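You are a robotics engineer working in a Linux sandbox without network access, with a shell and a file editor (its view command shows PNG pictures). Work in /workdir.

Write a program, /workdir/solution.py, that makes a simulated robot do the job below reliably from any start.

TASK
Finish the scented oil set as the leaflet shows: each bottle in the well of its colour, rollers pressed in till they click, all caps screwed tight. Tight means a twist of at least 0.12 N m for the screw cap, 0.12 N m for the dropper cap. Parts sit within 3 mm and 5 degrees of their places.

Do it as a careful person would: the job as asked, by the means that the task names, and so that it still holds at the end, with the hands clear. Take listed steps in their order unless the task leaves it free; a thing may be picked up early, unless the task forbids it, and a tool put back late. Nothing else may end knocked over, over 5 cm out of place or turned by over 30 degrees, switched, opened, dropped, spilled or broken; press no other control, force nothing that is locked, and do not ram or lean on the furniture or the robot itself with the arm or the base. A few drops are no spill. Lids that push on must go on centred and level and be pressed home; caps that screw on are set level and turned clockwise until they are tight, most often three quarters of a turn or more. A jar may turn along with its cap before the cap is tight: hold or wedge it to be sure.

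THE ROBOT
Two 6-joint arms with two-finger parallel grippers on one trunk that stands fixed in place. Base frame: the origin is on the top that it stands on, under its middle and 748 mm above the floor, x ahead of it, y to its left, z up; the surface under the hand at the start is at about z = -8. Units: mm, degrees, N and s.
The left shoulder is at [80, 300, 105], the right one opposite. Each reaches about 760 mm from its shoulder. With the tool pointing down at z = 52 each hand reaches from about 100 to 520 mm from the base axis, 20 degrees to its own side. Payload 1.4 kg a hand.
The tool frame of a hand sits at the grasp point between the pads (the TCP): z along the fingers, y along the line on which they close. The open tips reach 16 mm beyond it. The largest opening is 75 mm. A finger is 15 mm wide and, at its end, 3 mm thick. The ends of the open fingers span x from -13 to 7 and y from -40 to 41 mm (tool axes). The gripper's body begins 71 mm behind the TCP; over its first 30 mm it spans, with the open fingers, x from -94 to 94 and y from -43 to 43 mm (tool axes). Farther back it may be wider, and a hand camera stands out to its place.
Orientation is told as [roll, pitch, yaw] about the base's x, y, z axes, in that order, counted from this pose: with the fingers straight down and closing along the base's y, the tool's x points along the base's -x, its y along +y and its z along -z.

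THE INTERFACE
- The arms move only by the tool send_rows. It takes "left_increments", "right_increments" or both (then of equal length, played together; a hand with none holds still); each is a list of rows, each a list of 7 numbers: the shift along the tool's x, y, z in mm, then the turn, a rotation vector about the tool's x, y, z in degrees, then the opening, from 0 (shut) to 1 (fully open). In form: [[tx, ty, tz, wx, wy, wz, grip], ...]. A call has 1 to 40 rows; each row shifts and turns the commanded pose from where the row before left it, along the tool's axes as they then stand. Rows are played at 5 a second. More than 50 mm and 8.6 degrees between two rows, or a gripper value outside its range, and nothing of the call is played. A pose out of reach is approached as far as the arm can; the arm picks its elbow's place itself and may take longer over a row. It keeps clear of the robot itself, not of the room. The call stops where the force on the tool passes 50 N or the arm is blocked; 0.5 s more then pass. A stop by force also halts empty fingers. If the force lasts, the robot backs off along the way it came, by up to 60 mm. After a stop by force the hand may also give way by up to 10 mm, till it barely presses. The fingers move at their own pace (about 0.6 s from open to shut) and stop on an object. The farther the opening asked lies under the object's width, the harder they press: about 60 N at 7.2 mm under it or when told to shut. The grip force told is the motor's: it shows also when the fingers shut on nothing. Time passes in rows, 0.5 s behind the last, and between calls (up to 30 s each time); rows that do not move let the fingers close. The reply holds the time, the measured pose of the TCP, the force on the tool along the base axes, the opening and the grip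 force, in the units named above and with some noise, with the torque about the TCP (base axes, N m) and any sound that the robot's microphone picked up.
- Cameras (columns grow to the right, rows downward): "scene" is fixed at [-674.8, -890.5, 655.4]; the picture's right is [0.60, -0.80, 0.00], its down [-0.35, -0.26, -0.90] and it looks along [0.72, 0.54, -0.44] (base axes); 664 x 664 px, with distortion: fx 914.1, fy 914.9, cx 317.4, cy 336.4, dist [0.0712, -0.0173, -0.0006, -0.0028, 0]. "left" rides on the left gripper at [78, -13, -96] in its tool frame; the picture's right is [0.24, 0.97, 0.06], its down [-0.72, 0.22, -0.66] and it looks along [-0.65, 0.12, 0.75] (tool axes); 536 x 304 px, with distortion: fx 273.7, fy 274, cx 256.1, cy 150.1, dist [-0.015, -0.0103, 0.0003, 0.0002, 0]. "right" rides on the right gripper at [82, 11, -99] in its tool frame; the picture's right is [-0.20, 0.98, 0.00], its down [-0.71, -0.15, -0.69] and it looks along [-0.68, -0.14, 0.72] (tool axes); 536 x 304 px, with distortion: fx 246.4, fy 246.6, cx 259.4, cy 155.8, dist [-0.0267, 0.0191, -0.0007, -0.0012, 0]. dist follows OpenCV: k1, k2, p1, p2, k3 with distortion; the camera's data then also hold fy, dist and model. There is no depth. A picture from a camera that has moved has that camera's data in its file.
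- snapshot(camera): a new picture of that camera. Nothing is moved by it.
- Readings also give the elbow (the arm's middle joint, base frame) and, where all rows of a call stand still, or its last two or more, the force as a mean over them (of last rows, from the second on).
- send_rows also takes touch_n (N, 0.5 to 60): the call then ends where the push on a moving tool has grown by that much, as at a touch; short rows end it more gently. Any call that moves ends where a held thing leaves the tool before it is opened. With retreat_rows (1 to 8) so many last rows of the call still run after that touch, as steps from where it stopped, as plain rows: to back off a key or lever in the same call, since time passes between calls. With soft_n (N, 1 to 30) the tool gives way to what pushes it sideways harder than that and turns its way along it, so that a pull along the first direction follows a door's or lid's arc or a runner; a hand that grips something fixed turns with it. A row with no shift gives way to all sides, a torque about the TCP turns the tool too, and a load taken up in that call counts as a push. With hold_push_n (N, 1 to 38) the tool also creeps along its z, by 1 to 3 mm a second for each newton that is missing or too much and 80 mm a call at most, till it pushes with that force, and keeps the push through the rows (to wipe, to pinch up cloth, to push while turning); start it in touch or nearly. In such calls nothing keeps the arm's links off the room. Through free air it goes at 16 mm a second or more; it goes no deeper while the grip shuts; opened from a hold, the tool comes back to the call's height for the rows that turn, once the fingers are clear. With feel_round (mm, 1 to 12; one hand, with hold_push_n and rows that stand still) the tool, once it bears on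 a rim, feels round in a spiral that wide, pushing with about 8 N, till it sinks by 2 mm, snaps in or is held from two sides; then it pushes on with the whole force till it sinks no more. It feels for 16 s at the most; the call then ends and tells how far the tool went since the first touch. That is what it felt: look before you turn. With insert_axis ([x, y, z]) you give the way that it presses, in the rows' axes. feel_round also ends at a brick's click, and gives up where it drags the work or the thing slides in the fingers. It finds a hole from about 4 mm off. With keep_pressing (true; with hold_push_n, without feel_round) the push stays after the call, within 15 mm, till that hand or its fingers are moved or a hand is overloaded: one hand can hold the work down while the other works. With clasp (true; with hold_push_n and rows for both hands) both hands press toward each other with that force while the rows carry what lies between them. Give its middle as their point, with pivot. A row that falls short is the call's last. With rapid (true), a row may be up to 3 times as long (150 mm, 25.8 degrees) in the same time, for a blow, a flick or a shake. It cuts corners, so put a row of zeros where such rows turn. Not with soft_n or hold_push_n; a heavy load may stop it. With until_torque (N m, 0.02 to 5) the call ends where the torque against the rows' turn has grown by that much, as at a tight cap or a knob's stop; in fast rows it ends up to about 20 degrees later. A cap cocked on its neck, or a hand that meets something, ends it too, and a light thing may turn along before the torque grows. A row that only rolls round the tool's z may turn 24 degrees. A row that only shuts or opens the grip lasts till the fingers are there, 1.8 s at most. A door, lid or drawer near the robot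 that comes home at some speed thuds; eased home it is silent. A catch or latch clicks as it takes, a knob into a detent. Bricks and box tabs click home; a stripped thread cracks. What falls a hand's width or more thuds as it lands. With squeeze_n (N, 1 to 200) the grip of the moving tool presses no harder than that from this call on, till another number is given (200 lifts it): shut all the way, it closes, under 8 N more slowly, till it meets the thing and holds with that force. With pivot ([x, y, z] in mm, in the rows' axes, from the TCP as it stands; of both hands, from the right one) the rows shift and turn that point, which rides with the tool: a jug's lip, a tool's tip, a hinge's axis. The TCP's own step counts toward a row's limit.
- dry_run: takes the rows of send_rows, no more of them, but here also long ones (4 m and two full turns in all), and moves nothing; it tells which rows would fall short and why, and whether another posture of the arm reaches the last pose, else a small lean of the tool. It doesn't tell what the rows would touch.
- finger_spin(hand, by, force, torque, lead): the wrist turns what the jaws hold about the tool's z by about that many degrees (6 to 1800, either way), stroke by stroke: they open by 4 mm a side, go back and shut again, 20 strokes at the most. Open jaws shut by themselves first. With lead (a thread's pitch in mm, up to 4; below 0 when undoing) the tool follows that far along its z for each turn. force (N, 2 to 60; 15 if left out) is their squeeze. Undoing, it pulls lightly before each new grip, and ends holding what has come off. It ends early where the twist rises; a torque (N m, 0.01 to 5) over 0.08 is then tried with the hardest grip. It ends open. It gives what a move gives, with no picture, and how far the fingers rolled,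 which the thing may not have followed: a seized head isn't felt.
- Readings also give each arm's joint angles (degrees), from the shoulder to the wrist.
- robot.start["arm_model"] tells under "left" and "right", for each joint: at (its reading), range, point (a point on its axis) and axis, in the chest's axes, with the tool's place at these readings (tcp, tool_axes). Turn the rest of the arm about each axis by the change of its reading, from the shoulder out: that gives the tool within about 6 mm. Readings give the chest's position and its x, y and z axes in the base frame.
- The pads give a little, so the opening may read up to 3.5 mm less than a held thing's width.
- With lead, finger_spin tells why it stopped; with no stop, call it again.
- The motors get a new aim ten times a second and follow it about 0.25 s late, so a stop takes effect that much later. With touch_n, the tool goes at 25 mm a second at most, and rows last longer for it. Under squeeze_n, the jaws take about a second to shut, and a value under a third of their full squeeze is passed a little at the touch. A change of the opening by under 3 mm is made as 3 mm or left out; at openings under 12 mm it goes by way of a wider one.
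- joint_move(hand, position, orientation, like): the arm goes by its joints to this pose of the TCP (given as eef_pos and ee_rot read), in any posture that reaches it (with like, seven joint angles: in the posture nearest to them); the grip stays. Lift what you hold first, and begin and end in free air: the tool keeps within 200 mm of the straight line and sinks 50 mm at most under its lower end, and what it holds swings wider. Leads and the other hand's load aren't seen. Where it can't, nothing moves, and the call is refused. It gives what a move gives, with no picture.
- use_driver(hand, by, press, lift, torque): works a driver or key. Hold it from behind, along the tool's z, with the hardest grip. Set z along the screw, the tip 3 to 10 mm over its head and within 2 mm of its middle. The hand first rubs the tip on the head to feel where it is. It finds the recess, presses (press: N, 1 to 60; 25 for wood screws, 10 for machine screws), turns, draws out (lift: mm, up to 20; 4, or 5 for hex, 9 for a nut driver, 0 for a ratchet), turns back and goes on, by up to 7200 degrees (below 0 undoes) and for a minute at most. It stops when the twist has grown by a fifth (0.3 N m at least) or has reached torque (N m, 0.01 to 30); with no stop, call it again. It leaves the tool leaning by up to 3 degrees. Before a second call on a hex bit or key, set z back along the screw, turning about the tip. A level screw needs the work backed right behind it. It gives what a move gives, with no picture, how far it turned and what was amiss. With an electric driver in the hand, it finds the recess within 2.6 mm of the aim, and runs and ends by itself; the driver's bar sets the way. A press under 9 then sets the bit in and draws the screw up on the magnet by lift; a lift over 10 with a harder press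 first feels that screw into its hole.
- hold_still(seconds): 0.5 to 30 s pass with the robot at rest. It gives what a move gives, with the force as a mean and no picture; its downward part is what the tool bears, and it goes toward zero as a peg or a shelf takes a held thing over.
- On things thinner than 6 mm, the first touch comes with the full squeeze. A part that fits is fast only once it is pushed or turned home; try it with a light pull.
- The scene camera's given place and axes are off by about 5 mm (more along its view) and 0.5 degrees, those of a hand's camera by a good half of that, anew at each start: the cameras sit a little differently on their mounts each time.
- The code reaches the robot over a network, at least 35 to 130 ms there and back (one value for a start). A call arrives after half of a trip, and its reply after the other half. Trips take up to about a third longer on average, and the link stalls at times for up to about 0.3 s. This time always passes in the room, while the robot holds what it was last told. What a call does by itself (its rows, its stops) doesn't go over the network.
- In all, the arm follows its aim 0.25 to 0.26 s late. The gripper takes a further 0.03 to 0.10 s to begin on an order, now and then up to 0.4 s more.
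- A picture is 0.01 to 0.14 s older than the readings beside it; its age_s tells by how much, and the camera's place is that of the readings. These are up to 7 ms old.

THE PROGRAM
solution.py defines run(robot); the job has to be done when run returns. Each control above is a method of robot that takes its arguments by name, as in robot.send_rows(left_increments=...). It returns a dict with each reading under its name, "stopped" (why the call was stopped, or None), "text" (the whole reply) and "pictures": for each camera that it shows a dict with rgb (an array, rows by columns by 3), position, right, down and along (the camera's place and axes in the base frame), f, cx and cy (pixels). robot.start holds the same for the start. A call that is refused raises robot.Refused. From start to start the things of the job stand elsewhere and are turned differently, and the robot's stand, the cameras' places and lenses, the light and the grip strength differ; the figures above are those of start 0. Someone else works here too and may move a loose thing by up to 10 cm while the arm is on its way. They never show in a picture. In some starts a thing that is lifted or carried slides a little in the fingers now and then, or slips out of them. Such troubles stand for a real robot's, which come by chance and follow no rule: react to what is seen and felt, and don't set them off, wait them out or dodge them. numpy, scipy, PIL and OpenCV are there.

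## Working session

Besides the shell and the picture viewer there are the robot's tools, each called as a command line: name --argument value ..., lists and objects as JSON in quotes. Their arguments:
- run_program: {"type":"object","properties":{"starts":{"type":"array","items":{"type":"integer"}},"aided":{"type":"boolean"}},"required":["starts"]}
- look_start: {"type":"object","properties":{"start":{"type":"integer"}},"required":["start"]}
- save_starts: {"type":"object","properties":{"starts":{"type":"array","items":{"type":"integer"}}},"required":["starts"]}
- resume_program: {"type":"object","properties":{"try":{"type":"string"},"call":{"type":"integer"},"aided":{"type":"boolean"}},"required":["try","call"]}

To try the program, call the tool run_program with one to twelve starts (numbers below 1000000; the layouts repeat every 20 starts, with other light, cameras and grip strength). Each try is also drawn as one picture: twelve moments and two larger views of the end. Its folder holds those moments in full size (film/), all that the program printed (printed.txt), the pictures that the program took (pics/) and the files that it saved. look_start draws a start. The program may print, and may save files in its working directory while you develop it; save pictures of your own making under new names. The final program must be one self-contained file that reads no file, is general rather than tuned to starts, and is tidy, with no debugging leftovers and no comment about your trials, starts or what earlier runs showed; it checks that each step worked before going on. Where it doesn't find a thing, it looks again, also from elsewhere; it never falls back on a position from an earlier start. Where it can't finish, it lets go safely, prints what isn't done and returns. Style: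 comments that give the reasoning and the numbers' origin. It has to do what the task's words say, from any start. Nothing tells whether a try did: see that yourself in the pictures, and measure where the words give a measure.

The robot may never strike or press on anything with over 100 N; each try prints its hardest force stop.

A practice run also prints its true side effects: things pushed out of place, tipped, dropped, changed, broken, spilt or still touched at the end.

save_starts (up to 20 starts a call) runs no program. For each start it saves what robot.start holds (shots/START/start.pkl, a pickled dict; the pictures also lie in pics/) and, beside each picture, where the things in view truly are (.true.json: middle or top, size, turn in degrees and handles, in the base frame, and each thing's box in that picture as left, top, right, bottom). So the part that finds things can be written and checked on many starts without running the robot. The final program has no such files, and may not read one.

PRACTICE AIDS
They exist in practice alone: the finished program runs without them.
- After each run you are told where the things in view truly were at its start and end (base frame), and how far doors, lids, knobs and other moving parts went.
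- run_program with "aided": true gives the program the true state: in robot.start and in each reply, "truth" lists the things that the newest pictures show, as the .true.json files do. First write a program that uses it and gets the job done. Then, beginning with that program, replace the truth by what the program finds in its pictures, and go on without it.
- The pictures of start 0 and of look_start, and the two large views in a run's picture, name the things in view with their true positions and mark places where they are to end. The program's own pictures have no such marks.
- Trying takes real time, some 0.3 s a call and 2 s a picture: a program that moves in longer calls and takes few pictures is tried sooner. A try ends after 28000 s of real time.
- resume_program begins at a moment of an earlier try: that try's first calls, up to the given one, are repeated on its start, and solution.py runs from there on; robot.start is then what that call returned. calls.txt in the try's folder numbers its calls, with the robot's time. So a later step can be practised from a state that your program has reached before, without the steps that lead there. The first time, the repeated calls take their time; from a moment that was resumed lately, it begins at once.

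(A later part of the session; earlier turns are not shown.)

```bash
cd /workdir && cat src/d_world.py
```

```text
# ----------------------------------------------------------------------------------------
# Pictures, and the estimate of where everything is.
# ----------------------------------------------------------------------------------------
# Colours: hue with its leeway in degrees, then saturation and brightness (the table's is 1),
# each as the value that doesn't fit at all and the value that fits fully.
TINTS = {"dark": (0, 180, (-1, 0), (0.65, 0.42)), "black": (0, 180, (0.5, 0.3), (0.6, 0.45)),
         "white": (0, 180, (0.28, 0.16), (0.45, 0.65)), "pale": (0, 180, (0.36, 0.22), (0.3, 0.48)),
         "warm": (35, 28, (0.2, 0.35), (0.2, 0.35)),
         "lavender": (272, 21, (0.12, 0.27), (0.25, 0.4)), "rose": (340, 21, (0.12, 0.27), (0.25, 0.4)),
         "mint": (127, 38, (0.12, 0.27), (0.25, 0.4)), "marigold": (30, 17, (0.12, 0.27), (0.25, 0.4))}


def ramp(value, zero, one):
    return np.clip((value - zero) / (one - zero), 0, 1)


def pixels_at(image, uv):
    flat = uv.reshape(-1, uv.shape[-2], 2).astype(np.float32)
    found = cv2.remap(image, flat, None, cv2.INTER_LINEAR, borderMode=cv2.BORDER_REPLICATE)
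    return found.reshape(uv.shape[:-1] + image.shape[2:])


def kept_awhile(method):
    """A property that is stored for the last few pictures only, as it takes megabytes."""
    return property(functools.lru_cache(2)(method))


class View:
    """One picture of a hand camera, with the readings of both arms at that moment."""

    def __init__(self, hand, picture, postures):
        self.hand, self.postures, self.rgb = hand, postures, picture["rgb"]
        self.focal = np.array([picture["f"], picture.get("fy", picture["f"])])
        self.centre = np.array([picture["cx"], picture["cy"]])
        self.distortion = picture.get("dist", np.zeros(5))
        self.size = np.array(self.rgb.shape[1::-1])
        self.pose = None  # the camera's place, set by World
        self.hands = []  # the grippers as they stood, for what they hide

    @property
    def eye(self):
        return self.pose[:3, 3]

    @kept_awhile
    def image(self):
        """Colours as shares of the table's, which takes out the light and the camera's cast.
        The table is the brighter part of what is smooth and nearly grey."""
        image = cv2.GaussianBlur(self.rgb.astype(np.float32), (0, 0), 0.7)
        small = image[::4, ::4].reshape(-1, 3)
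        small = small[small.min(1) > 0.55 * small.max(1)]
        level = small.mean(1)
        return image / np.median(small[level >= 0.7 * np.percentile(level, 90)], 0)

    @kept_awhile
    def slopes(self):
        return [cv2.Sobel(self.image, -1, *order, scale=1 / 8) for order in ((1, 0), (0, 1))]

    @property
    def busy(self):
        return cv2.magnitude(*(cv2.cvtColor(slope, cv2.COLOR_RGB2GRAY) for slope in self.slopes))

    def edge_maps(self):
        """For eight directions across an edge, how much each pixel looks like one (0 to 255)."""
        maps = []
        for angle in np.arange(8) * np.pi / 8:
            strength = edge_strength(*self.slopes, np.cos(angle), np.sin(angle))
            crest = strength / (cv2.dilate(strength, np.ones((3, 3))) + 1e-6)
            maps.append(255 * crest ** 2 * strength ** 2 / (strength ** 2 + 0.025 ** 2))
        return np.array(maps, np.uint8)

    def tints(self):
        return cv2.cvtColor(cv2.convertScaleAbs(self.image, alpha=160), cv2.COLOR_RGB2HSV_FULL)

    def colour(self, name):
        """How well each pixel fits a colour (0 to 255)."""
        hue, leeway, saturation, brightness = TINTS[name]
        levels = np.arange(256)
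        fits = np.dstack([ramp(np.abs((levels * 360 / 256 - hue + 180) % 360 - 180), leeway + 15, leeway),
                          ramp(levels / 255, *saturation), 255 * ramp(levels / 160, *brightness)])
        return functools.reduce(np.multiply, cv2.split(cv2.LUT(self.tints, fits.astype(np.float32))))

    def project(self, points):
        """Pixel places of points, and whether they are inside the picture."""
        local = apply(inv(self.pose), points)
        x, y = np.moveaxis(local[..., :2] / np.maximum(local[..., 2:], 1), -1, 0)
        k1, k2, p1, p2, k3 = self.distortion
        r2 = np.minimum(x * x + y * y, 3)  # the lens model folds back outside the picture
        bulge = 1 + r2 * (k1 + r2 * (k2 + r2 * k3))
        uv = np.stack([x * bulge + 2 * p1 * x * y + p2 * (r2 + 2 * x * x),
                       y * bulge + 2 * p2 * x * y + p1 * (r2 + 2 * y * y)], -1)
        uv = uv * self.focal + self.centre
        return uv, (local[..., 2] > 20) & (r2 < 3) & np.all((uv > 3) & (uv < self.size - 4), -1)

    def shows(self, points, bodies=(), margin=1.5):
        return self.project(points)[1] & ~hidden(self.eye, points, [*bodies, *self.hands], margin)

    def rays(self, uv):
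        """Unit vectors from the camera through pixel places."""
        flat = cv2.undistortPoints(((uv - self.centre) / self.focal)[:, None], np.eye(3), np.array(self.distortion))
        return unit(np.insert(flat[:, 0], 2, 1, axis=1)) @ self.pose[:3, :3].T

    def across(self, points, directions):
        """Pixel places of edge points, and unit vectors across the edges."""
        uv = self.project(points)[0]
        along = unit(self.project(points + 0.1 * directions)[0] - uv)
        return uv, along[:, ::-1] * [1, -1]

    def find_edges(self, uv, across, reach):
        """How far across from each place the picture has an edge, and how clear it is."""
        steps = np.arange(-reach - 0.5, reach + 0.6, 0.5)
        places = uv[:, None] + steps[:, None] * across[:, None]
        strength = edge_strength(*(pixels_at(s, places) for s in self.slopes),
                                 across[:, 0, None, None], across[:, 1, None, None])
        before, here, after = strength[:, :-2], strength[:, 1:-1], strength[:, 2:]
        crest = (here > before) & (here >= after)
        best = (crest * np.sqrt(here) * np.exp(-(steps[1:-1] / reach) ** 2)).argmax(1)
        before, here, after, crest = (a[np.arange(len(uv)), best] for a in (before, here, after, crest))
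        fine = 0.25 * (after - before) / np.maximum(2 * here - before - after, 1e-6)
        return steps[best + 1] + crest * fine, crest * ramp(here, 0.012, 0.04)


def edge_strength(slope_x, slope_y, cos, sin):
    """The change of colour across a direction, less that along it."""
    cos, sin = np.float32(cos), np.float32(sin)
    across, along = slope_x * cos + slope_y * sin, slope_y * cos - slope_x * sin
    return np.sqrt(np.maximum((across * across - 2 * along * along) @ np.ones(3, np.float32), 0))


class Thing:
    """Something on the table or, with a carrier, in that hand. Its pose is the anchor,
    nudged by six numbers of the estimate."""

    def __init__(self, kind, slot):
        self.kind, self.slot, self.shape = kind, slot, SHAPES[kind]
        self.anchor = self.spread = self.carrier = self.last_seen = None


# What lies between the motors' readings and the truth: (usual value, spread) of each term.
ARM_ERRORS = {
    "base": (0, [1, 1, 1, 0.2, 0.2, 0.2]),  # what the registration leaves over
    "zero": (0, [0.5, 0.6, 0.6, 3, 2, 2.5]),  # of each joint, degrees
    "gain": (0, 0.0015),
    "sag": ([0, 0.06, 0.045, 0.41, 0.82, 0.82], [0, 0.03, 0.03, 0.15, 0.25, 0]),  # degrees a N m
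    "play": ([0.14, 0.03, 0.02, 0.03, 0.03, 0.05], 0.025),  # a link trails its motor
    "mount": (0, [2.3, 2.3, 4, 0.25, 0.25, 0.2]),  # of the camera
    "slack": (0, [0.06, 0.05, 0.05, 0.06, 0.06, 0.08]),  # the rest, new with each posture
}
WORK_AREA = {hand: shift(395, 295 * side, 15) for hand, side in SIDE.items()}  # its middle
SURPRISE = 100  # a fit that asks for more change than this has most likely taken the wrong edges


class World:
    """A Kalman filter over the arms' errors, the set's scale and the poses of all things.

    The hands are some degrees off their readings, and the parts need a fraction of a
    millimetre. So every picture is fitted with the edges of the known shapes, which
    corrects the arm and the things together.
    """

    def __init__(self, start):
        self.x, self.cov = np.zeros(0), np.zeros((0, 0))
        self.scale_slot = self.reserve([1.0], [0.05])
        self.stand_slot = self.reserve([5.0], [6.0])  # the robot's height over the table's top, z = 0
        self.slots = {hand: {name: self.reserve(np.zeros(6) + usual, np.zeros(6) + spread)
                             for name, (usual, spread) in ARM_ERRORS.items()} for hand in SIDE}
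        self.usual, self.first_doubt = self.x.copy(), np.diag(self.cov).copy()
        self.registrations = {hand: self.registration(hand) for hand in SIDE}
        self.mounts, self.postures, self.things = {}, {}, []
        self.fixtures = list(ROBOT_BASE)  # what is only in the way: shapes and their poses
        self.table = np.full(MAP.shape[:2], 999.0)  # each place's distance from the free part's end
        for hand in SIDE:
            picture = start["pictures"][hand]
            camera = shift(*picture["position"])
            axes = np.stack([picture[name] for name in ("right", "down", "along")], 1)
            camera[:3, :3] = Rotation.from_matrix(axes).as_matrix()
            self.mounts[hand] = inv(read_tool(start, hand)) @ camera

    def reserve(self, values, spreads):
        slot = np.arange(len(values)) + len(self.x)
        self.x = np.append(self.x, values)
        self.cov = np.pad(self.cov, (0, len(values)))
        self.cov[slot, slot] = np.square(spreads)
        return slot

    @property
    def scale(self):
        return self.x[self.scale_slot[0]]

    def add(self, kind):
        self.things.append(Thing(kind, self.reserve(np.zeros(6), np.zeros(6))))
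        return self.things[-1]

    def put(self, thing, pose, spread, carrier=None):
        """Start afresh on a thing. Pose and spread are in the table's or the carrier's axes."""
        thing.anchor, thing.spread, thing.carrier = pose, spread, carrier
        self.x[thing.slot] = self.cov[thing.slot] = self.cov[:, thing.slot] = 0
        root = np.kron(np.eye(2), pose[:3, :3].T) * spread
        self.cov[np.ix_(thing.slot, thing.slot)] = root @ root.T

    def lose(self, thing):
        if thing.anchor is not None:
            thing.last_seen = self.middle(thing) * [1, 1, 0]
        thing.anchor = thing.carrier = None

    def pin(self, thing):
        """Measure all else from this thing, by taking its pose as exact."""
        shared = self.cov[:, thing.slot]
        self.cov -= shared @ np.linalg.pinv(shared[thing.slot], 1e-9) @ shared.T

    @contextlib.contextmanager
    def reconsidering(self):
        """To go over the same pictures again, now from close to the answer: the estimate is
        doubted as at first, and at the end its head start is taken out of the result."""
        count = len(self.usual)
        head_start = (self.x[:count] - self.usual) / (self.first_doubt + 1e-12)
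        self.cov[:count] = self.cov[:, :count] = 0
        self.cov[:count, :count] = np.diag(self.first_doubt)
        yield
        self.x -= self.cov[:, :count] @ head_start

    def known(self):
        return [thing for thing in self.things if thing.anchor is not None]

    def set_posture(self, hand, posture):
        """Take an arm's new readings. The farther it went, the less of its slack is known."""
        old, self.postures[hand] = self.postures.get(hand, posture), posture
        slot = self.slots[hand]["slack"]
        kept = np.exp(-np.abs(posture.q - old.q).max() / 15) * np.where(posture.way == old.way, 1, 0.8)
        self.x[slot] *= kept
        self.cov[slot] *= kept[:, None]
        self.cov[:, slot] *= kept
        self.cov[slot, slot] += (1 - kept ** 2) * np.square(ARM_ERRORS["slack"][1])

    def joint_errors(self, hand, q, way, x):
        term = {name: x[..., slot] for name, slot in self.slots[hand].items()}
        return (term["zero"] + term["slack"] + term["gain"] * (q - [0, 10, 90, 60, 90, 0])
                + term["sag"] * weight_torques(hand, q) - term["play"] * way)

    def registration(self, hand):
        """The readings are registered to the table: whatever the joints' errors, the TCP is right
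        on average over the work area. Returns how each term of the estimate nudges the base for that."""
        offsets = np.stack(grid([-45, 45], [-55, 55], [-35, 35]), 1)
        q = joints_for(hand, WORK_AREA[hand] @ shift(*offsets.T) @ DOWN)
        errors = self.joint_errors(hand, q, 0, np.eye(len(self.x))[:, None])
        errors[self.slots[hand]["slack"]] = 0
        by_joints = np.einsum("tpj,pjk->tpk", errors, levers(hand, q, 0 * Z) * RAD)
        by_base = apply(nudge(np.eye(6)), offsets) - offsets
        return -by_joints.reshape(len(self.x), -1) @ np.linalg.pinv(by_base.reshape(6, -1))

    def base(self, hand, x):
        change = (x[..., self.slots[hand]["base"]] + x[..., :len(self.usual)] @ self.registrations[hand]
                  + x[..., self.stand_slot] * np.eye(6)[2])
        return WORK_AREA[hand] @ nudge(change) @ inv(WORK_AREA[hand])

    def frames(self, hand, q=None, x=None):
        """Where the links truly are, at these readings or at the present ones."""
        x, posture = self.x if x is None else x, self.postures[hand]
        q, base = posture.q if q is None else q, self.base(hand, x)
        return [base @ frame for frame in links(hand, q + self.joint_errors(hand, q, posture.way, x))]

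    def tool(self, hand, x=None):
        return self.frames(hand, x=x)[-1]

    def joints(self, hand, tool):
        """The readings at which the tool is truly at this pose."""
        true = joints_for(hand, inv(self.base(hand, self.x)) @ tool)
        q = true - self.x[self.slots[hand]["zero"]]
        return true - self.joint_errors(hand, q, self.postures[hand].way, self.x)

    def mount(self, hand, x=None):
        return self.mounts[hand] @ nudge((self.x if x is None else x)[..., self.slots[hand]["mount"]])

    def camera(self, hand, x=None):
        return self.tool(hand, x=x) @ self.mount(hand, x)

    def own_pose(self, thing, x=None):
        return thing.anchor @ nudge((self.x if x is None else x)[..., thing.slot])

    def pose(self, thing, x=None):
        pose = self.own_pose(thing, x)
        return self.tool(thing.carrier, x=x) @ pose if thing.carrier else pose

    def middle(self, thing):
        return apply(self.sized(self.pose(thing)), MIDDLE[thing.kind] * Z)

    def sized(self, pose, x=None):
        """A pose that also brings a shape to the set's scale."""
        scale = (self.x if x is None else x)[..., self.scale_slot, None]
        return pose * (scale * [1, 1, 1, 0] + [0, 0, 0, 1])

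    def gripper(self, hand, x=None):
        """Shapes and poses of two fingers and the rest of the gripper."""
        tool, half = self.tool(hand, x=x), self.postures[hand].width / 2
        return [(SHAPES["finger+"], tool @ shift(y=half)), (SHAPES["finger-"], tool @ shift(y=-half)),
                (SHAPES["palm"], tool)]

    def bodies(self, without=()):
        return self.fixtures + [(thing.shape, self.sized(self.pose(thing)))
                                for thing in self.known() if thing not in without]

    def enter(self, view):
        """Go to the moment of a picture."""
        for hand, posture in view.postures.items():
            self.set_posture(hand, posture)
        view.pose = self.camera(view.hand)
        view.hands = self.gripper("left") + self.gripper("right")

    def doubt(self, view, thing):
        """By how many millimetres a thing may be off where the camera expects it."""
        spread = np.sqrt(np.abs(np.diag(self.cov))) + 1e-9
        trials = self.x + np.vstack([0 * spread, np.diag(spread)])
        places = (inv(self.camera(view.hand, trials)) @ self.pose(thing, trials))[:, :3, 3]
        slopes = (places[1:] - places[0]) / spread[:, None]
        return np.sqrt(np.trace(slopes.T @ self.cov @ slopes))

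    def fit(self, view, thing, found_at, limit=np.inf):
        """Correct the estimate by the edges of a thing, from the pose at which a search saw it."""
        others = self.bodies([thing]) + view.hands
        target = (thing.shape, lambda x: self.sized(self.pose(thing, x), x), others, found_at)
        return self.fit_shapes(view, [target], (3, 3, 2, 1.5), limit)

    def fit_fingers(self, view, hand=None):
        """Its own fingers show how a camera sits on the hand; those of the other hand tie the
        two arms together."""
        self.enter(view)
        hand, reach, limit = (hand, 6, SURPRISE) if hand else (view.hand, 12, np.inf)
        parts, targets = self.gripper(hand), []
        view.hands = self.gripper(OTHER[hand])
        for k in (0, 1):
            (shape, pose), others = parts[k], [parts[1 - k], parts[2], *self.bodies()]
            found = match([view], shape, pose[None], others, reach, 0.5, view.pose[:3, :2].T)
            log("  finger", found.score, int(found.count), (found.pose - pose)[:3, 3])  # DEV
            if found.score > 0.3:
                targets.append((shape, lambda x, k=k: self.gripper(hand, x)[k][1], others + view.hands, found.pose))
        return bool(targets) and self.fit_shapes(view, targets, (4, 4, 3, 2, 1.5), limit)

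    def fit_shapes(self, view, targets, reaches, limit):
        """The filter's update, repeated with ever less reach for the edges. It is dropped if it
        moves the estimate by more than a limit, in squared standard deviations."""
        prior, count = self.x.copy(), len(self.x)
        step = 1e-3 * np.sqrt(np.abs(np.diag(self.cov))) + 1e-9
        trials = prior + np.vstack([np.zeros(count), np.diag(step)])
        to_camera = inv(self.camera(view.hand, trials))
        changes = [to_camera @ place(trials) for _, place, _, _ in targets]
        changes = [(c[1:, :3] - c[0, :3]).reshape(count, 12) / step[:, None] for c in changes]
        for round_, reach in enumerate(reaches):
            normal, pull = np.zeros((count, count)), np.zeros(count)
            for (shape, place, others, found_at), change in zip(targets, changes):
                slopes, offsets, clear, noise = self.edge_rows(view, shape, place(self.x), others, change,
                                                               reach, None if round_ else found_at)
                if found_at is None or round_:
                    clear = clear / (1 + (offsets / (0.4 * reach)) ** 2) ** 2
                # Neighbouring edge points share their errors: all of a thing's count as 25 at most.
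                weights = clear / noise ** 2 * min(0.5, 25 / (clear.sum() + 1e-6))
                normal += slopes.T @ (weights[:, None] * slopes)
                pull += slopes.T @ (weights * offsets)
            cov = np.linalg.solve(np.eye(count) + self.cov @ normal, self.cov)
            pull += normal @ (self.x - prior)
            self.x = prior + cov @ pull
            view.pose = self.camera(view.hand)
        self.surprise = (self.x - prior) @ (pull - normal @ (self.x - prior))  # DEV
        likely = (self.x - prior) @ (pull - normal @ (self.x - prior)) < limit
        if not likely: log("  REJECT", self.surprise)  # DEV
        self.x, self.cov = (self.x, (cov + cov.T) / 2) if likely else (prior, self.cov)
        self.enter(view)
        return likely

    def edge_rows(self, view, shape, pose, others, change, reach, found_at):
        """For a shape's visible edge points: how each would move with the estimate, and how
        far off the picture shows it."""
        edges, shown = visible_edges(view, shape, pose, others)
        own = edges[shown, :3]
        if len(own) < 4:
            return np.zeros((0, len(self.x))), np.zeros(0), np.zeros(0), 1.0
        uv, across = view.across(apply(pose, own), edges[shown, 3:] @ pose[:3, :3].T)
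        if found_at is None:
            offsets, clear = view.find_edges(uv, across, reach)
        else:
            offsets = np.sum(across * (view.project(apply(found_at, own))[0] - uv), 1)
            clear = np.ones(len(uv))
        local = apply(inv(view.pose) @ pose, own)
        sideways = across * view.focal / local[:, 2:]
        moves = np.hstack([sideways, -np.sum(sideways * local[:, :2], 1)[:, None] / local[:, 2:]])
        lever = np.hstack([own, np.ones((len(own), 1))])
        noise = np.hypot(0.36, 0.15 * view.focal[0] / local[:, 2])  # pixels; the shapes are good to 0.15 mm
        self.last = (shown, moves, uv, across)  # DEV
        return (moves[:, :, None] * lever[:, None]).reshape(-1, 12) @ change.T, offsets, clear, noise


def hidden(eye, points, bodies, margin=1.5):
    """Whether any of the bodies lies between the eye and each point."""
    rays, covered = unit(points - eye), np.zeros(len(points), bool)
    for shape, pose in bodies:
        centre = apply(pose, shape.bounds.centre) - eye
        passes = centre @ centre - np.maximum(rays @ centre, 0) ** 2
        near = ~covered & (passes < (1.15 * shape.bounds.radius + margin) ** 2)
        if near.any():
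            back = inv(pose)
            covered[near] = shape.hides(apply(back, eye), apply(back, points[near]), margin)
    return covered


def in_sight(view, shape, pose, own, others, wanted=True):
    """Which of a shape's own points the picture shows, at one pose or at each of several."""
    eye, points = apply(inv(pose), view.eye), apply(pose, own)
    shown = wanted & view.project(points)[1]
    if shown.any():
        shown &= ~shape.hides(eye[..., None, :], own, -0.55)
        shown[shown] = ~hidden(view.eye, points[shown], others)
    return shown


def visible_edges(view, shape, pose, others, every=1):
    eye = apply(inv(pose), view.eye)
    edges, exists = shape.edges(eye)
    edges, exists = edges[..., ::every, :], exists[..., ::every]
    broadside = np.abs(np.sum(unit(edges[..., :3] - eye[..., None, :]) * edges[..., 3:], -1)) < 0.95
    return edges, in_sight(view, shape, pose, edges[..., :3], others, exists & broadside)


def visible_spots(view, shape, pose, others, name):
    """A spot that is seen at a grazing angle blends with what is behind it. Sunk a little
    into the thing, such a spot is still inside after 3 mm toward the eye."""
    eye, sunk = apply(inv(pose), view.eye)[..., None, :], shape.spots[name] * [0.93, 0.93, 1]
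    facing = ~shape.hides(eye, sunk + 3 * unit(eye - sunk), 0)
    return in_sight(view, shape, pose, shape.spots[name], others, facing)


Match = collections.namedtuple("Match", "score pose edges colour count")
# Scores for a thing where it is expected, for one that is sought, and for one that is plain to see.
SEEN, FOUND, PLAIN = 0.25, 0.3, 0.36


def match(views, shape, poses, others, reach, step, axes=(X, Y), every=1):
    """Try each pose, shifted along two axes, against the edges and colours of the pictures."""
    steps = step * np.arange(-round(reach / step), round(reach / step) + 1)
    shifts = np.stack(grid(steps, steps)).astype(np.float32)
    names = ["edges", *shape.spots]
    sums = {name: np.zeros((len(poses), shifts.shape[1])) for name in names}
    counts = {name: np.zeros((len(poses), 1)) for name in names}
    for view, name in itertools.product(views, names):
        if name == "edges":
            edges, shown = visible_edges(view, shape, poses, others + view.hands, every)
            points = apply(poses, edges[..., :3])[shown]
            directions = (edges[..., 3:] @ np.swapaxes(poses[:, :3, :3], 1, 2))[shown]
            uv, across = view.across(points, directions)
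            maps, layer = view.edge_maps, np.round(heading(across) / 22.5).astype(int) % 8
        else:
            shown = visible_spots(view, shape, poses, others + view.hands, name)
            points = apply(poses, shape.spots[name])[shown]
            uv = view.project(points)[0]
            maps, layer = view.colour(name), np.zeros(len(uv), int)
        moves = np.stack([view.project(points + axis)[0] - uv for axis in axes], -1)
        u, v = (np.clip(moves[:, k].astype(np.float32) @ shifts + (uv[:, k, None] + 0.5).astype(np.float32),
                        0, view.size[k] - 1).astype(np.int32) for k in (0, 1))
        values = maps.ravel()[(layer[:, None] * view.size[1] + v) * view.size[0] + u]
        owner = np.arange(len(poses))[:, None] == np.nonzero(shown)[0]
        sums[name] += owner.astype(np.float32) @ values / 255
        counts[name] += shown.sum(1, keepdims=True)
    edges = sums["edges"] / (counts["edges"] + 8)  # a few points can fit by chance
    colour = np.ones_like(edges)
    for name in shape.spots:
        colour *= (sums[name] + 2.4) / (counts[name] + 3)  # what is unseen counts as 0.8
    score = edges * np.sqrt(colour)
    best = np.unravel_index(score.argmax(), score.shape)
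    pose = shift(*(shifts[:, best[1]] @ np.array(axes))) @ poses[best[0]]
    return Match(score[best], pose, edges[best], colour[best], counts["edges"][best[0], 0])
```

```bash
cd /workdir && cat tmp/qy.py; cat tmp/qcal.py
```

```text
import sys;sys.path[:0]=['/workdir/build','/workdir/dev']
from dv import *
from scipy.optimize import least_squares
nudge=lambda s:core.nudge(np.reshape(s,(-1,6))).reshape(*np.shape(s)[:-1],4,4)
as_six=lambda p:core.as_six(p.reshape(-1,4,4)).reshape(*p.shape[:-2],6)
MU=np.r_[np.zeros(24),[0,.06,.045,.41,.82,.82],[.14,.03,.02,.03,.03,.05],np.zeros(6),0]
SD=np.r_[[30,30,30,.2,.2,5],[20,10,10,1,1,1],[.5,.6,.6,3,2,2.5],[.0015]*6,[1e-4,.03,.03,.15,.25,1e-4],[.025]*6,[1,1,2,.2,.2,.2],.003]
def model(h,q,way,x,kind='lin',lim=8,lam=0,order=np.inf,at=0,wr=1,clip=0,nogain=0,slack=1):
    g,b,z,gain,sag,play,m=(x[...,None,6*k:6*k+6] for k in range(7))
    B=WORK_AREA[h]@nudge(b)@inv(WORK_AREA[h]);gain=gain*(1-nogain);qq=q+(at>0)*z+(at>1)*sag*weight_torques(h,q);F=links(h,qq);G=WORK_AREA[h]@nudge(g)@inv(WORK_AREA[h])
    if kind=='rigid': dq=0*q;G=G@B
    elif kind=='exact': dq=np.nan_to_num(joints_for(h,B@F[-1])-q)
    else:
        J=np.swapaxes(np.concatenate([levers(h,qq,0*Z)/1000,joint_axes(F)[1]],-1),-1,-2);Jt=np.swapaxes(J,-1,-2)
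        dp=(B@F[-1]-F[-1])[...,:3,3]/1000;tw=np.concatenate([dp,0*dp+b[...,3:]*RAD*(kind!='shift')],-1)
        if kind=='shift': tw[...,:3]=b[...,:3]/1000
        dq=((Jt@inv(J@Jt+lam**2*np.diag([1,1,1,wr,wr,wr])))@tw[...,None])[...,0]/RAD
    size=np.linalg.norm(dq,order,-1,keepdims=True);dq=np.clip(dq,-lim,lim) if clip else dq*np.minimum(1,lim/(size+1e-9))
    T=G@links(h,q+dq+z+gain*(q-[0,10,90,60,90,0])+sag*weight_torques(h,q)-play*way)[-1]
    return T,m,size
def fit(d,h,**kw):
    out,mounts,m0=pickle.load(open(f'tmp/cams_{d}.pkl','rb'));o=[r for r in out if r[1]==h]
    q,way,C,cov=(np.array([r[k] for r in o]) for k in(2,3,4,5));M=mounts[h]@nudge(m0[h])
    A=np.stack([as_six(inv(links(h,q)[-1]@M)@links(h,q+e)[-1]@M) for e in np.diag([.06,.05,.05,.06,.06,.08])],-1)
    Wt=inv(np.linalg.cholesky(cov+kw.get('slack',1)**2*A@np.swapaxes(A,1,2)))
    def res(u):
        x=MU+SD*u;T,m,size=model(h,q,way,x,**kw);T=T@M@nudge(m);T[...,:3,3]*=1+x[...,-1,None,None]
        r=(Wt@as_six(inv(C)@T)[...,None])[...,0];c=(r**2).sum(-1,keepdims=True);res.c=c[...,0];res.size=size
        return np.concatenate([(r*np.sqrt(30*np.log1p(c/30)/c)).reshape(*u.shape[:-1],-1),u],-1)
    def jac(u): r=res(u+np.vstack([0*u,1e-5*np.eye(len(u))]));return (r[1:]-r[0]).T/1e-5
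    u=np.zeros(len(MU));keep=Wt.copy();Wt*=.03;u=least_squares(res,u,jac,max_nfev=12).x;Wt[:]=keep
    r=least_squares(res,u,jac,max_nfev=30);res(r.x);return 2*r.cost,len(o),MU+SD*r.x,res.c,res.size,o
ARMS=[('037_start52','left'),('036_start32','left'),('037_start52','right'),('036_start32','right'),('037_start46','left'),('036_start22','left'),('037_start47','left'),('037_start40','left'),('036_start37','right')]
if __name__=='__main__':
    for kw in eval(sys.argv[1]):
        r=[fit(*a,**kw) for a in ARMS];print(*['%4d'%x[0] for x in r],'=',int(sum(x[0] for x in r)),kw,flush=True)
    print([6*x[1] for x in r])
"""Offline: calibrate from a run's survey pictures; then test on the watch pictures without further learning."""
import sys;sys.path[:0]=[sys.argv[1],'/workdir/dev']
import core
from dv import *
def one(d):
    R=Run(d);rp=Replay(R.d)
    ns=sorted(R.V);first=min(int(l.split()[0]) for l in R.log if ' holder ' in l)
    V=[R.view(n) for n in ns if n<=first];fingers,sw,circ=V[:8],V[8:-16],V[-16:]
    w=World(R.R[0])
    for v in fingers: w.fit_fingers(v)
    for v in sw: w.enter(v)
    old=R.V[ns[-1]][1][0][1]
    near=sorted(sw,key=lambda v:norm(v.project(old[:3,3])[0]-v.centre))[:5]
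    found,view=max([(f,v) for v in near if (f:=find_rack(v))],key=lambda s:s[0].score)
    rack,vague=w.add('rack'),[30,30,0,0,0,5];w.put(rack,rigid(found.pose),vague);w.enter(view);w.fit(view,rack,found.pose)
    for v in sorted(sw,key=lambda v:norm(v.eye-found.pose[:3,3]))+circ: fit_rack(w,rack,v)
    with w.reconsidering():
        w.put(rack,w.pose(rack),vague)
        for v in fingers: w.fit_fingers(v)
        for v in circ+sw: fit_rack(w,rack,v)
    w.pin(rack);E=[];last=-9
    for n in ns:
        held=[t for t in R.V[n][1] if t[2] and t[2]!=R.V[n][0]['hand'] and t[1][2,2]>.85 and t[0] not in COLOURS]
        if not held or n<last+20: continue
        last=n;v=R.view(n);h=held[0][2];x,c=w.x.copy(),w.cov.copy();fit_rack(w,rack,v,True);w.enter(v);parts=w.gripper(h);v.hands=w.gripper(OTHER[h])
        fs=[(match([v],parts[k][0],parts[k][1][None],[parts[1-k],parts[2]],11,.5,v.pose[:3,:2].T),k) for k in(0,1)]
        f,k=max(fs,key=lambda f:f[0].score*f[0].count);E.append(norm((f.pose-parts[k][1])[:3,3]));w.x,w.cov=x,c
    T=[t['centre'] for r in R.R[-200:] if r[0]=='snapshot' for t in r[2].get('truth') or [] if t['name']=='marigold oil bottle']
    pickle.dump(w,open(f'tmp/cal_{os.path.basename(sys.argv[1])}_{d}.pkl','wb'))
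    print(d[-2:],np.round(E,1),'rms %.1f'%np.sqrt(np.mean(np.square(E))),(apply(w.sized(w.pose(rack)),[WELL_X,WELLS[3][0],0])-T[-1])[:2].round(1),flush=True)
for d in sys.argv[2:]: one(d)
```

```bash
cd /workdir && cat src/f_rig.py; grep -n "\.joints(\|\.frames(\|\.base(" src/*.py | cut -c1-170
```

```text
# ----------------------------------------------------------------------------------------
# Moving the arms among the things. For this an arm is a cloud of balls (x, y, z, radius).
# ----------------------------------------------------------------------------------------
def row_of_balls(a, b, radius, pitch):
    count = int(norm(np.subtract(b, a)) / pitch) + 2
    return np.linspace([*a, radius], [*b, radius], count)


# A finger with its pad at y = 0, in rows: z, half its thickness, and where its slanted edge is.
FINGER_BALLS = np.vstack([row_of_balls((7.3 - half, half, z), (edge + half, half, z), half, 3 + 1.5 * half)
                          for z, half, edge in ((14, 1.5, -3.5), (9.5, 1.8, -7.5), (4, 2.2, -12.5),
                                                (-3, 2.7, -19), (-11, 3.3, -26), (-20, 5, -35),
                                                (-30, 7, -46), (-41, 10, -62), (-55, 12, -95))])
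PALM_BALLS = np.vstack([np.stack(grid([-80, -60, -40, -20, 2], [-42, -21, 0, 21, 42], [-72], [17]), 1),
                        row_of_balls((-44, 0, -105), (-44, 0, -185), 39, 30), [(-76, 0, -98, 25)]])
LINK_BALLS = [np.array([(10, 0, 0, 65)]), row_of_balls((0, 0, 50), (0, 0, UPPER_ARM), 52, 45),
              row_of_balls((20, 0, 55), (*FOREARM[:1], 0, FOREARM[1]), 46, 45),
              np.array([(0, 0, 0, 54), (45, 0, -25, 44), (55, 0, -WRIST_DROP, 49)])]
JOINT_SETS = np.array(list(itertools.product((0, 1), repeat=6)))
SCATTER = 0.1  # degrees by which a joint that moves misses its mark
SOFT = {"soft_n": 30}  # near things the tool gives way; it also keeps to its rows better so
ROOM = 18  # mm to keep from things on the way, as the arm cuts corners


def mirrored(hand, q):
    """A posture of the right arm, for either arm."""
    return np.array(q, float) if hand == "right" else np.multiply(q, [-1, 1, 1, 1, -1, -1]) + [0, 0, 0, 0, 180.0, 0]


def carried(pose, balls):
    centres = apply(pose, balls[:, :3])
    return np.concatenate([centres, np.broadcast_to(balls[:, 3:], centres.shape[:-1] + (1,))], -1)


def thinned(balls):
    """All the big balls and a third of the others."""
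    radii = balls.reshape(-1, *balls.shape[-2:])[0, :, 3]
    return balls[..., (radii > 20) | (np.arange(len(radii)) % 3 == 0), :]


def gap_to_bodies(balls, bodies, most=40.0):
    """For each cloud of balls, its least distance from the bodies, up to a limit."""
    gaps = np.full(balls.shape[:-1], float(most))
    centres, radii = balls[..., :3], balls[..., 3]
    low, high = (centres - radii[..., None]).min((0, 1)), (centres + radii[..., None]).max((0, 1))
    for shape, pose in bodies:
        corners = apply(pose, shape.bounds.corners)
        if np.any(corners.min(0) > high + most) or np.any(corners.max(0) < low - most):
            continue
        outside = np.maximum(corners.min(0) - centres, centres - corners.max(0)).max(-1)
        near = outside - radii < gaps
        own = apply(inv(pose), centres[near])
        gap = np.min([solid.gap(own) for solid in shape.solids], 0) * norm(pose[:3, 0])
        gaps[near] = np.minimum(gaps[near], gap - radii[near])
    return gaps.min(-1)


def room_at(points, bodies, most=40.0):
    balls = np.insert(points, 3, 0, axis=-1).reshape(-1, 1, 4)
    return gap_to_bodies(balls, bodies, most).reshape(points.shape[:-1])


def gap_between(balls, others):
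    a, b = balls[..., :3], np.swapaxes(others[..., :3], -1, -2)
    apart = np.sqrt(np.sum(a * a, -1, keepdims=True) + np.sum(b * b, -2, keepdims=True) - 2 * a @ b)
    return (apart - balls[..., None, 3] - others[..., None, :, 3]).min((-1, -2))


class Rig:
    """Both arms with their cameras, and what is known of the room."""

    def __init__(self, robot):
        self.robot, self.world = robot, World(robot.start)
        self.arms = {hand: Arm(robot, hand, self.world.set_posture) for hand in SIDE}
        self.random = np.random.default_rng(0)
        self.setbacks = 0  # with the present part
        self.vain = collections.defaultdict(list)  # where each kind of thing was looked for in vain
        self.trails = {hand: [] for hand in SIDE}  # the postures by which each arm came

    def look(self, hand):
        view = View(hand, self.robot.snapshot(camera=hand)["pictures"][hand], dict(self.world.postures))
        self.world.enter(view)
        return view

    def catch_up(self):
        """Return to the present after going over older pictures."""
        for arm in self.arms.values():
            arm.report()

    def whim(self, count=None):
        """Something to add to merits, so that what has failed isn't tried in just the same way."""
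        return 0.6 * min(self.setbacks, 5) * (self.random.random(count) - 0.5)

    def heard(self, sound):
        return any(sound in arm.sounds for arm in self.arms.values())

    def forget_sounds(self):
        for arm in self.arms.values():
            arm.sounds = ""

    def load(self, hand):
        return next((thing for thing in self.world.known() if thing.carrier == hand), None)

    def hand_balls(self, hand, width):
        """The gripper and its camera, in the tool's axes."""
        camera = apply(self.world.mount(hand), -13 * Z)
        finger = FINGER_BALLS + [0, width / 2, 0, 0]
        return np.vstack([finger, finger * [1, -1, 1, 1], PALM_BALLS, [(*camera, 28)],
                          row_of_balls((0, 0, -125), camera, 13, 25)])

    def arm_balls(self, hand, q, width, load=None, as_read=False):
        """The balls of the arm's near links, of its forearm, and of all beyond that."""
        frames, held = (links if as_read else self.world.frames)(hand, q), [self.hand_balls(hand, width)]
        for solid in load.shape.solids if load else []:
            axis = np.outer(np.sort(solid.corners[:, 2])[[0, -1]], Z)
            ends = apply(self.world.sized(self.world.own_pose(load)), axis)
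            held.append(row_of_balls(*ends, norm(solid.corners[:, :2]).max(), 8))
        clouds = [*map(carried, frames, LINK_BALLS), carried(frames[-1], np.vstack(held))]
        return np.concatenate(clouds[:2], -2), clouds[2], np.concatenate(clouds[3:], -2)

    def gap_to_robot(self, hand, q, width, load, as_read):
        """How far an arm stays from itself, the other arm and the stands. The robot judges that
        by the readings, with margins that dry runs show to be up to 25 mm wider than the balls."""
        other = self.arms[OTHER[hand]]
        near, forearm, far = map(thinned, self.arm_balls(hand, q, width, load, as_read))
        theirs = np.vstack(self.arm_balls(other.hand, other.q, other.width, self.load(other.hand), as_read))
        gaps = [gap_between(far, near) + 10,
                gap_between(np.concatenate([near, forearm, far], -2), thinned(theirs)) - (28 if as_read else 10)]
        if as_read:  # it takes an arm's foot plate for a sausage, give or take 5 mm
            from_plate = far[..., :3] - [60, 0, 20]
            from_plate[..., 1] = np.maximum(np.abs(np.abs(far[..., 1]) - 300) - 75, 0)
            gaps += [0.7 * (norm(from_plate) - 47 - far[..., 3]).min(-1),
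                     0.7 * gap_to_bodies(far, ROBOT_BASE[:1], 60)]
        return np.min(gaps, 0)

    def clearance(self, hand, q, width=None, without=(), load=None, table=0.0):
        """For each posture, how far the arm stays from the table, the things and the robot."""
        if len(q) > 100:  # in batches, for memory's sake
            return np.concatenate([self.clearance(hand, half, width, without, load, table)
                                   for half in np.array_split(q, 2)])
        width = self.arms[hand].width if width is None else width
        outer = np.concatenate(self.arm_balls(hand, q, width, load)[1:], -2)
        loads = [thing for thing in self.world.known() if thing.carrier]
        # Ahead, whatever ends the free table may be a jar, and those are up to 160 mm tall.
        unexplored = np.max([on_map(self.world.table, outer[..., :3]) + 20,
                             outer[..., 2] - 160, 200 - outer[..., 0]], 0)
        return np.min([gap_to_bodies(outer, self.world.bodies([*without, *loads])),
                       (np.minimum(outer[..., 2] - table, unexplored) - outer[..., 3]).min(-1),
                       2 * norm(q[:, None] - self.arms[hand].barred).min(1) - 20,
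                       *(self.gap_to_robot(hand, q, width, load, as_read) for as_read in (False, True))], 0)

    def route(self, hand, goal, room=ROOM):
        """The shortest free way to a posture: straight, or by higher or earlier postures."""
        ends = np.array([self.arms[hand].q, goal])
        end_gaps = self.clearance(hand, ends, load=self.load(hand))

        def is_free(q):
            # Where an end of the way is close to something, the way may be so near that end.
            needed = (end_gaps - 3 + 0.5 * norm(q[:, None] - ends)).min(1)
            return self.clearance(hand, q, load=self.load(hand)) >= np.minimum(room, needed)

        @functools.cache
        def leg_is_free(a, b):
            return is_free(np.linspace(stops[a], stops[b], int(lengths[a, b] / 2.5))).all()

        between = np.linspace(*ends, 5)
        raised = joints_for(hand, shift(z=[30, 70, 130])[:, None] @ links(hand, between)[-1]).reshape(-1, 6)
        high = [(swing, *fold, *wrist, q[5]) for q in between[::2] for swing in (q[0], q[0] / 3)
                for fold in ((-15, 105), (5, 85)) for wrist in (q[3:5], (60, 90))]
        stops = np.vstack([raised[np.isfinite(raised).all(1)], high, *self.trails[hand][-8:]])
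        stops = np.clip(stops, JOINT_LOW, JOINT_HIGH)
        stops = np.vstack([ends, stops[is_free(stops)]])
        lengths = norm(stops[:, None] - stops) + 10
        while True:
            before, way = dijkstra(lengths, indices=0, return_predecessors=True)[1], [1]
            if before[1] < 0 and room == ROOM:
                return self.route(hand, goal, ROOM / 2.5)
            if before[1] < 0:
                raise NoWay(f"no free way for the {hand} arm")
            while way[0]:
                way.insert(0, before[way[0]])
            blocked = next((leg for leg in zip(way, way[1:]) if not leg_is_free(*leg)), None)
            if not blocked:
                return list(stops[way[1:]])
            lengths[blocked] = np.inf

    def go(self, hand, q):
        arm = self.arms[hand]
        if not arm.aim_known:
            with contextlib.suppress(self.robot.Refused):
                arm.jump(np.clip(arm.q, JOINT_LOW, JOINT_HIGH))
        way = self.route(hand, q)
        self.trails[hand] += way
        arm.follow(way + [q], pace=0.55 if self.load(hand) else 1.0)  # what slips isn't flung far
        arm.free_droop = arm.droop

    def park(self, hand):
        q = mirrored(hand, [-40, -25, 110, 70, 90, 0])
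        if norm(q - self.arms[hand].q) > 5:
            self.go(hand, q)
            with contextlib.suppress(self.robot.Refused):
                self.arms[hand].jump(q)

    def park_both(self):
        with contextlib.suppress(NoWay):  # the right arm may be in its way
            self.park("left")
        self.park("right")
        self.park("left")

    def leaned(self, hand, tool):
        """The posture for a tool pose. Where the wrist can't bend that far, the tool leans outward."""
        q = self.world.joints(hand, tool)
        for _ in range(6):
            over = np.nan_to_num(np.maximum(q[..., 3] - JOINT_HIGH[3] + 0.5, 0))
            hinge = shift(*np.moveaxis(tool[..., :3, 3], -1, 0)) @ turn("z", q[..., 0])
            tool = hinge @ turn("y", -0.55 * over) @ inv(hinge) @ tool
            q = self.world.joints(hand, tool)
        return q

    def nearest_posture(self, hand, tool):
        q = self.leaned(hand, tool)
        if np.min(joint_room(q)) < -3:
            raise NoWay(f"out of the {hand} arm's reach")
        return q

    def slide(self, hand, tool, step=8.0, **options):
        """Take the tool straight to a pose, by so many millimetres or degrees a row."""
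        start = self.world.tool(hand)
        way = as_six(inv(start) @ tool)
        shares = np.linspace(0, 1, int(norm(way) / step) + 2)[1:]
        path = self.nearest_posture(hand, start @ nudge(np.outer(shares, way)))
        self.arms[hand].follow(list(path), **SOFT, **options)

    def lift(self, hand, height):
        """Go straight up, as far as the arm can."""
        path = self.leaned(hand, shift(z=np.arange(6, height + 7, 7)) @ self.world.tool(hand))
        if path := list(itertools.takewhile(lambda q: joint_room(q) > -3, path)):
            self.arms[hand].follow(path, **SOFT)

    def miss(self, hand, tool, point):
        """How far a point of the tool is from where this pose has it, and the turn that is left."""
        now = self.world.tool(hand)
        return np.append(apply(tool, point) - apply(now, point), as_six(tool @ inv(now))[3:])

    def steer(self, hand, tool, tolerance, point, **options):
        """One step to a pose. Each joint that moves adds scatter, so only those worth it are
        moved. The tolerance is for x, y and z of a point of the tool, and the turns about these."""
        arm, error = self.arms[hand], self.miss(hand, tool, point) / tolerance
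        effect = np.hstack([levers(hand, arm.q, point) * RAD, joint_axes(links(hand, arm.q))[1]]) / tolerance
        effects = effect.T * JOINT_SETS[1:, None]
        steps = np.linalg.pinv(effects, 1e-3) @ error
        left = norm((effects @ steps[..., None])[..., 0] - error) ** 2 + SCATTER ** 2 * np.sum(effects ** 2, (1, 2))
        left += 1e3 * (joint_room(arm.q + steps) < min(0.5, joint_room(arm.q) - 0.01))
        arm.follow([arm.q + steps[left.argmin()]], **SOFT, **options)

    def settle(self, hand, tool, tolerance, point, tries=8):
        """Steer till the tool is within the tolerance. Returns whether it was so at once."""
        for steps in range(tries):
            if norm(self.miss(hand, tool, point) / tolerance) < 1:
                break
            self.steer(hand, tool, tolerance, point)
        log("  settle", steps, self.miss(hand, tool, point))  # DEV
        return steps == 0

    def viewpoints(self, hand, target, distances, slants):
        """Postures that show a point 10 degrees beyond the fingertips, and the camera's places.
        `slants` are angles of the sight from the vertical."""
        tips = apply(inv(self.world.mount(hand)), TIP_Z * Z)
        around, slant, roll, distance = grid(np.arange(0, 360, 20), slants, np.arange(0, 360, 30), distances)
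        cameras = (shift(*target) @ turn("z", around) @ turn("x", 180 + slant) @ turn("z", roll)
                   @ shift(z=-distance) @ turn("x", heading(tips[::-1]) - 10))
        q = self.world.joints(hand, cameras @ inv(self.world.mount(hand)))
        good = joint_room(q) > 3
        return q[good], cameras[good, :3, 3]

    def go_to_best(self, hand, q, merits, headroom=0.0):
        """Go to the best of the postures that is free. Returns whether there was one."""
        ranked = q[np.argsort(-merits)[:np.isfinite(merits).sum()]]
        for first in range(0, min(len(ranked), 900), 30):
            batch = ranked[first:first + 30]
            for posture in batch[self.clearance(hand, batch, load=self.load(hand), table=headroom) > ROOM][:1]:
                with contextlib.suppress(NoWay):
                    self.go(hand, posture)
                    return True
        return False


src/d_world.py:260:        q, base = posture.q if q is None else q, self.base(hand, x)
src/d_world.py:264:        return self.frames(hand, x=x)[-1]
src/d_world.py:268:        true = joints_for(hand, inv(self.base(hand, self.x)) @ tool)
src/f_rig.py:212:        q = self.world.joints(hand, tool)
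src/f_rig.py:217:            q = self.world.joints(hand, tool)
src/f_rig.py:272:        q = self.world.joints(hand, cameras @ inv(self.world.mount(hand)))
src/h_plan.py:75:        q = world.joints(hand, tools)
src/h_plan.py:131:                best = np.maximum(best, joint_room(world.joints(hand, poses @ to_tool)))
src/i_skill.py:122:        q = world.joints(hand, shift(z=[5, RISE]) @ world.pose(well.host) @ mouth @ inv(grip.held))
src/i_skill.py:183:    q = world.joints(hand, tools)
src/j_fasten.py:27:        upright, q = world.joints(hand, tools), rig.leaned(hand, tools)
```

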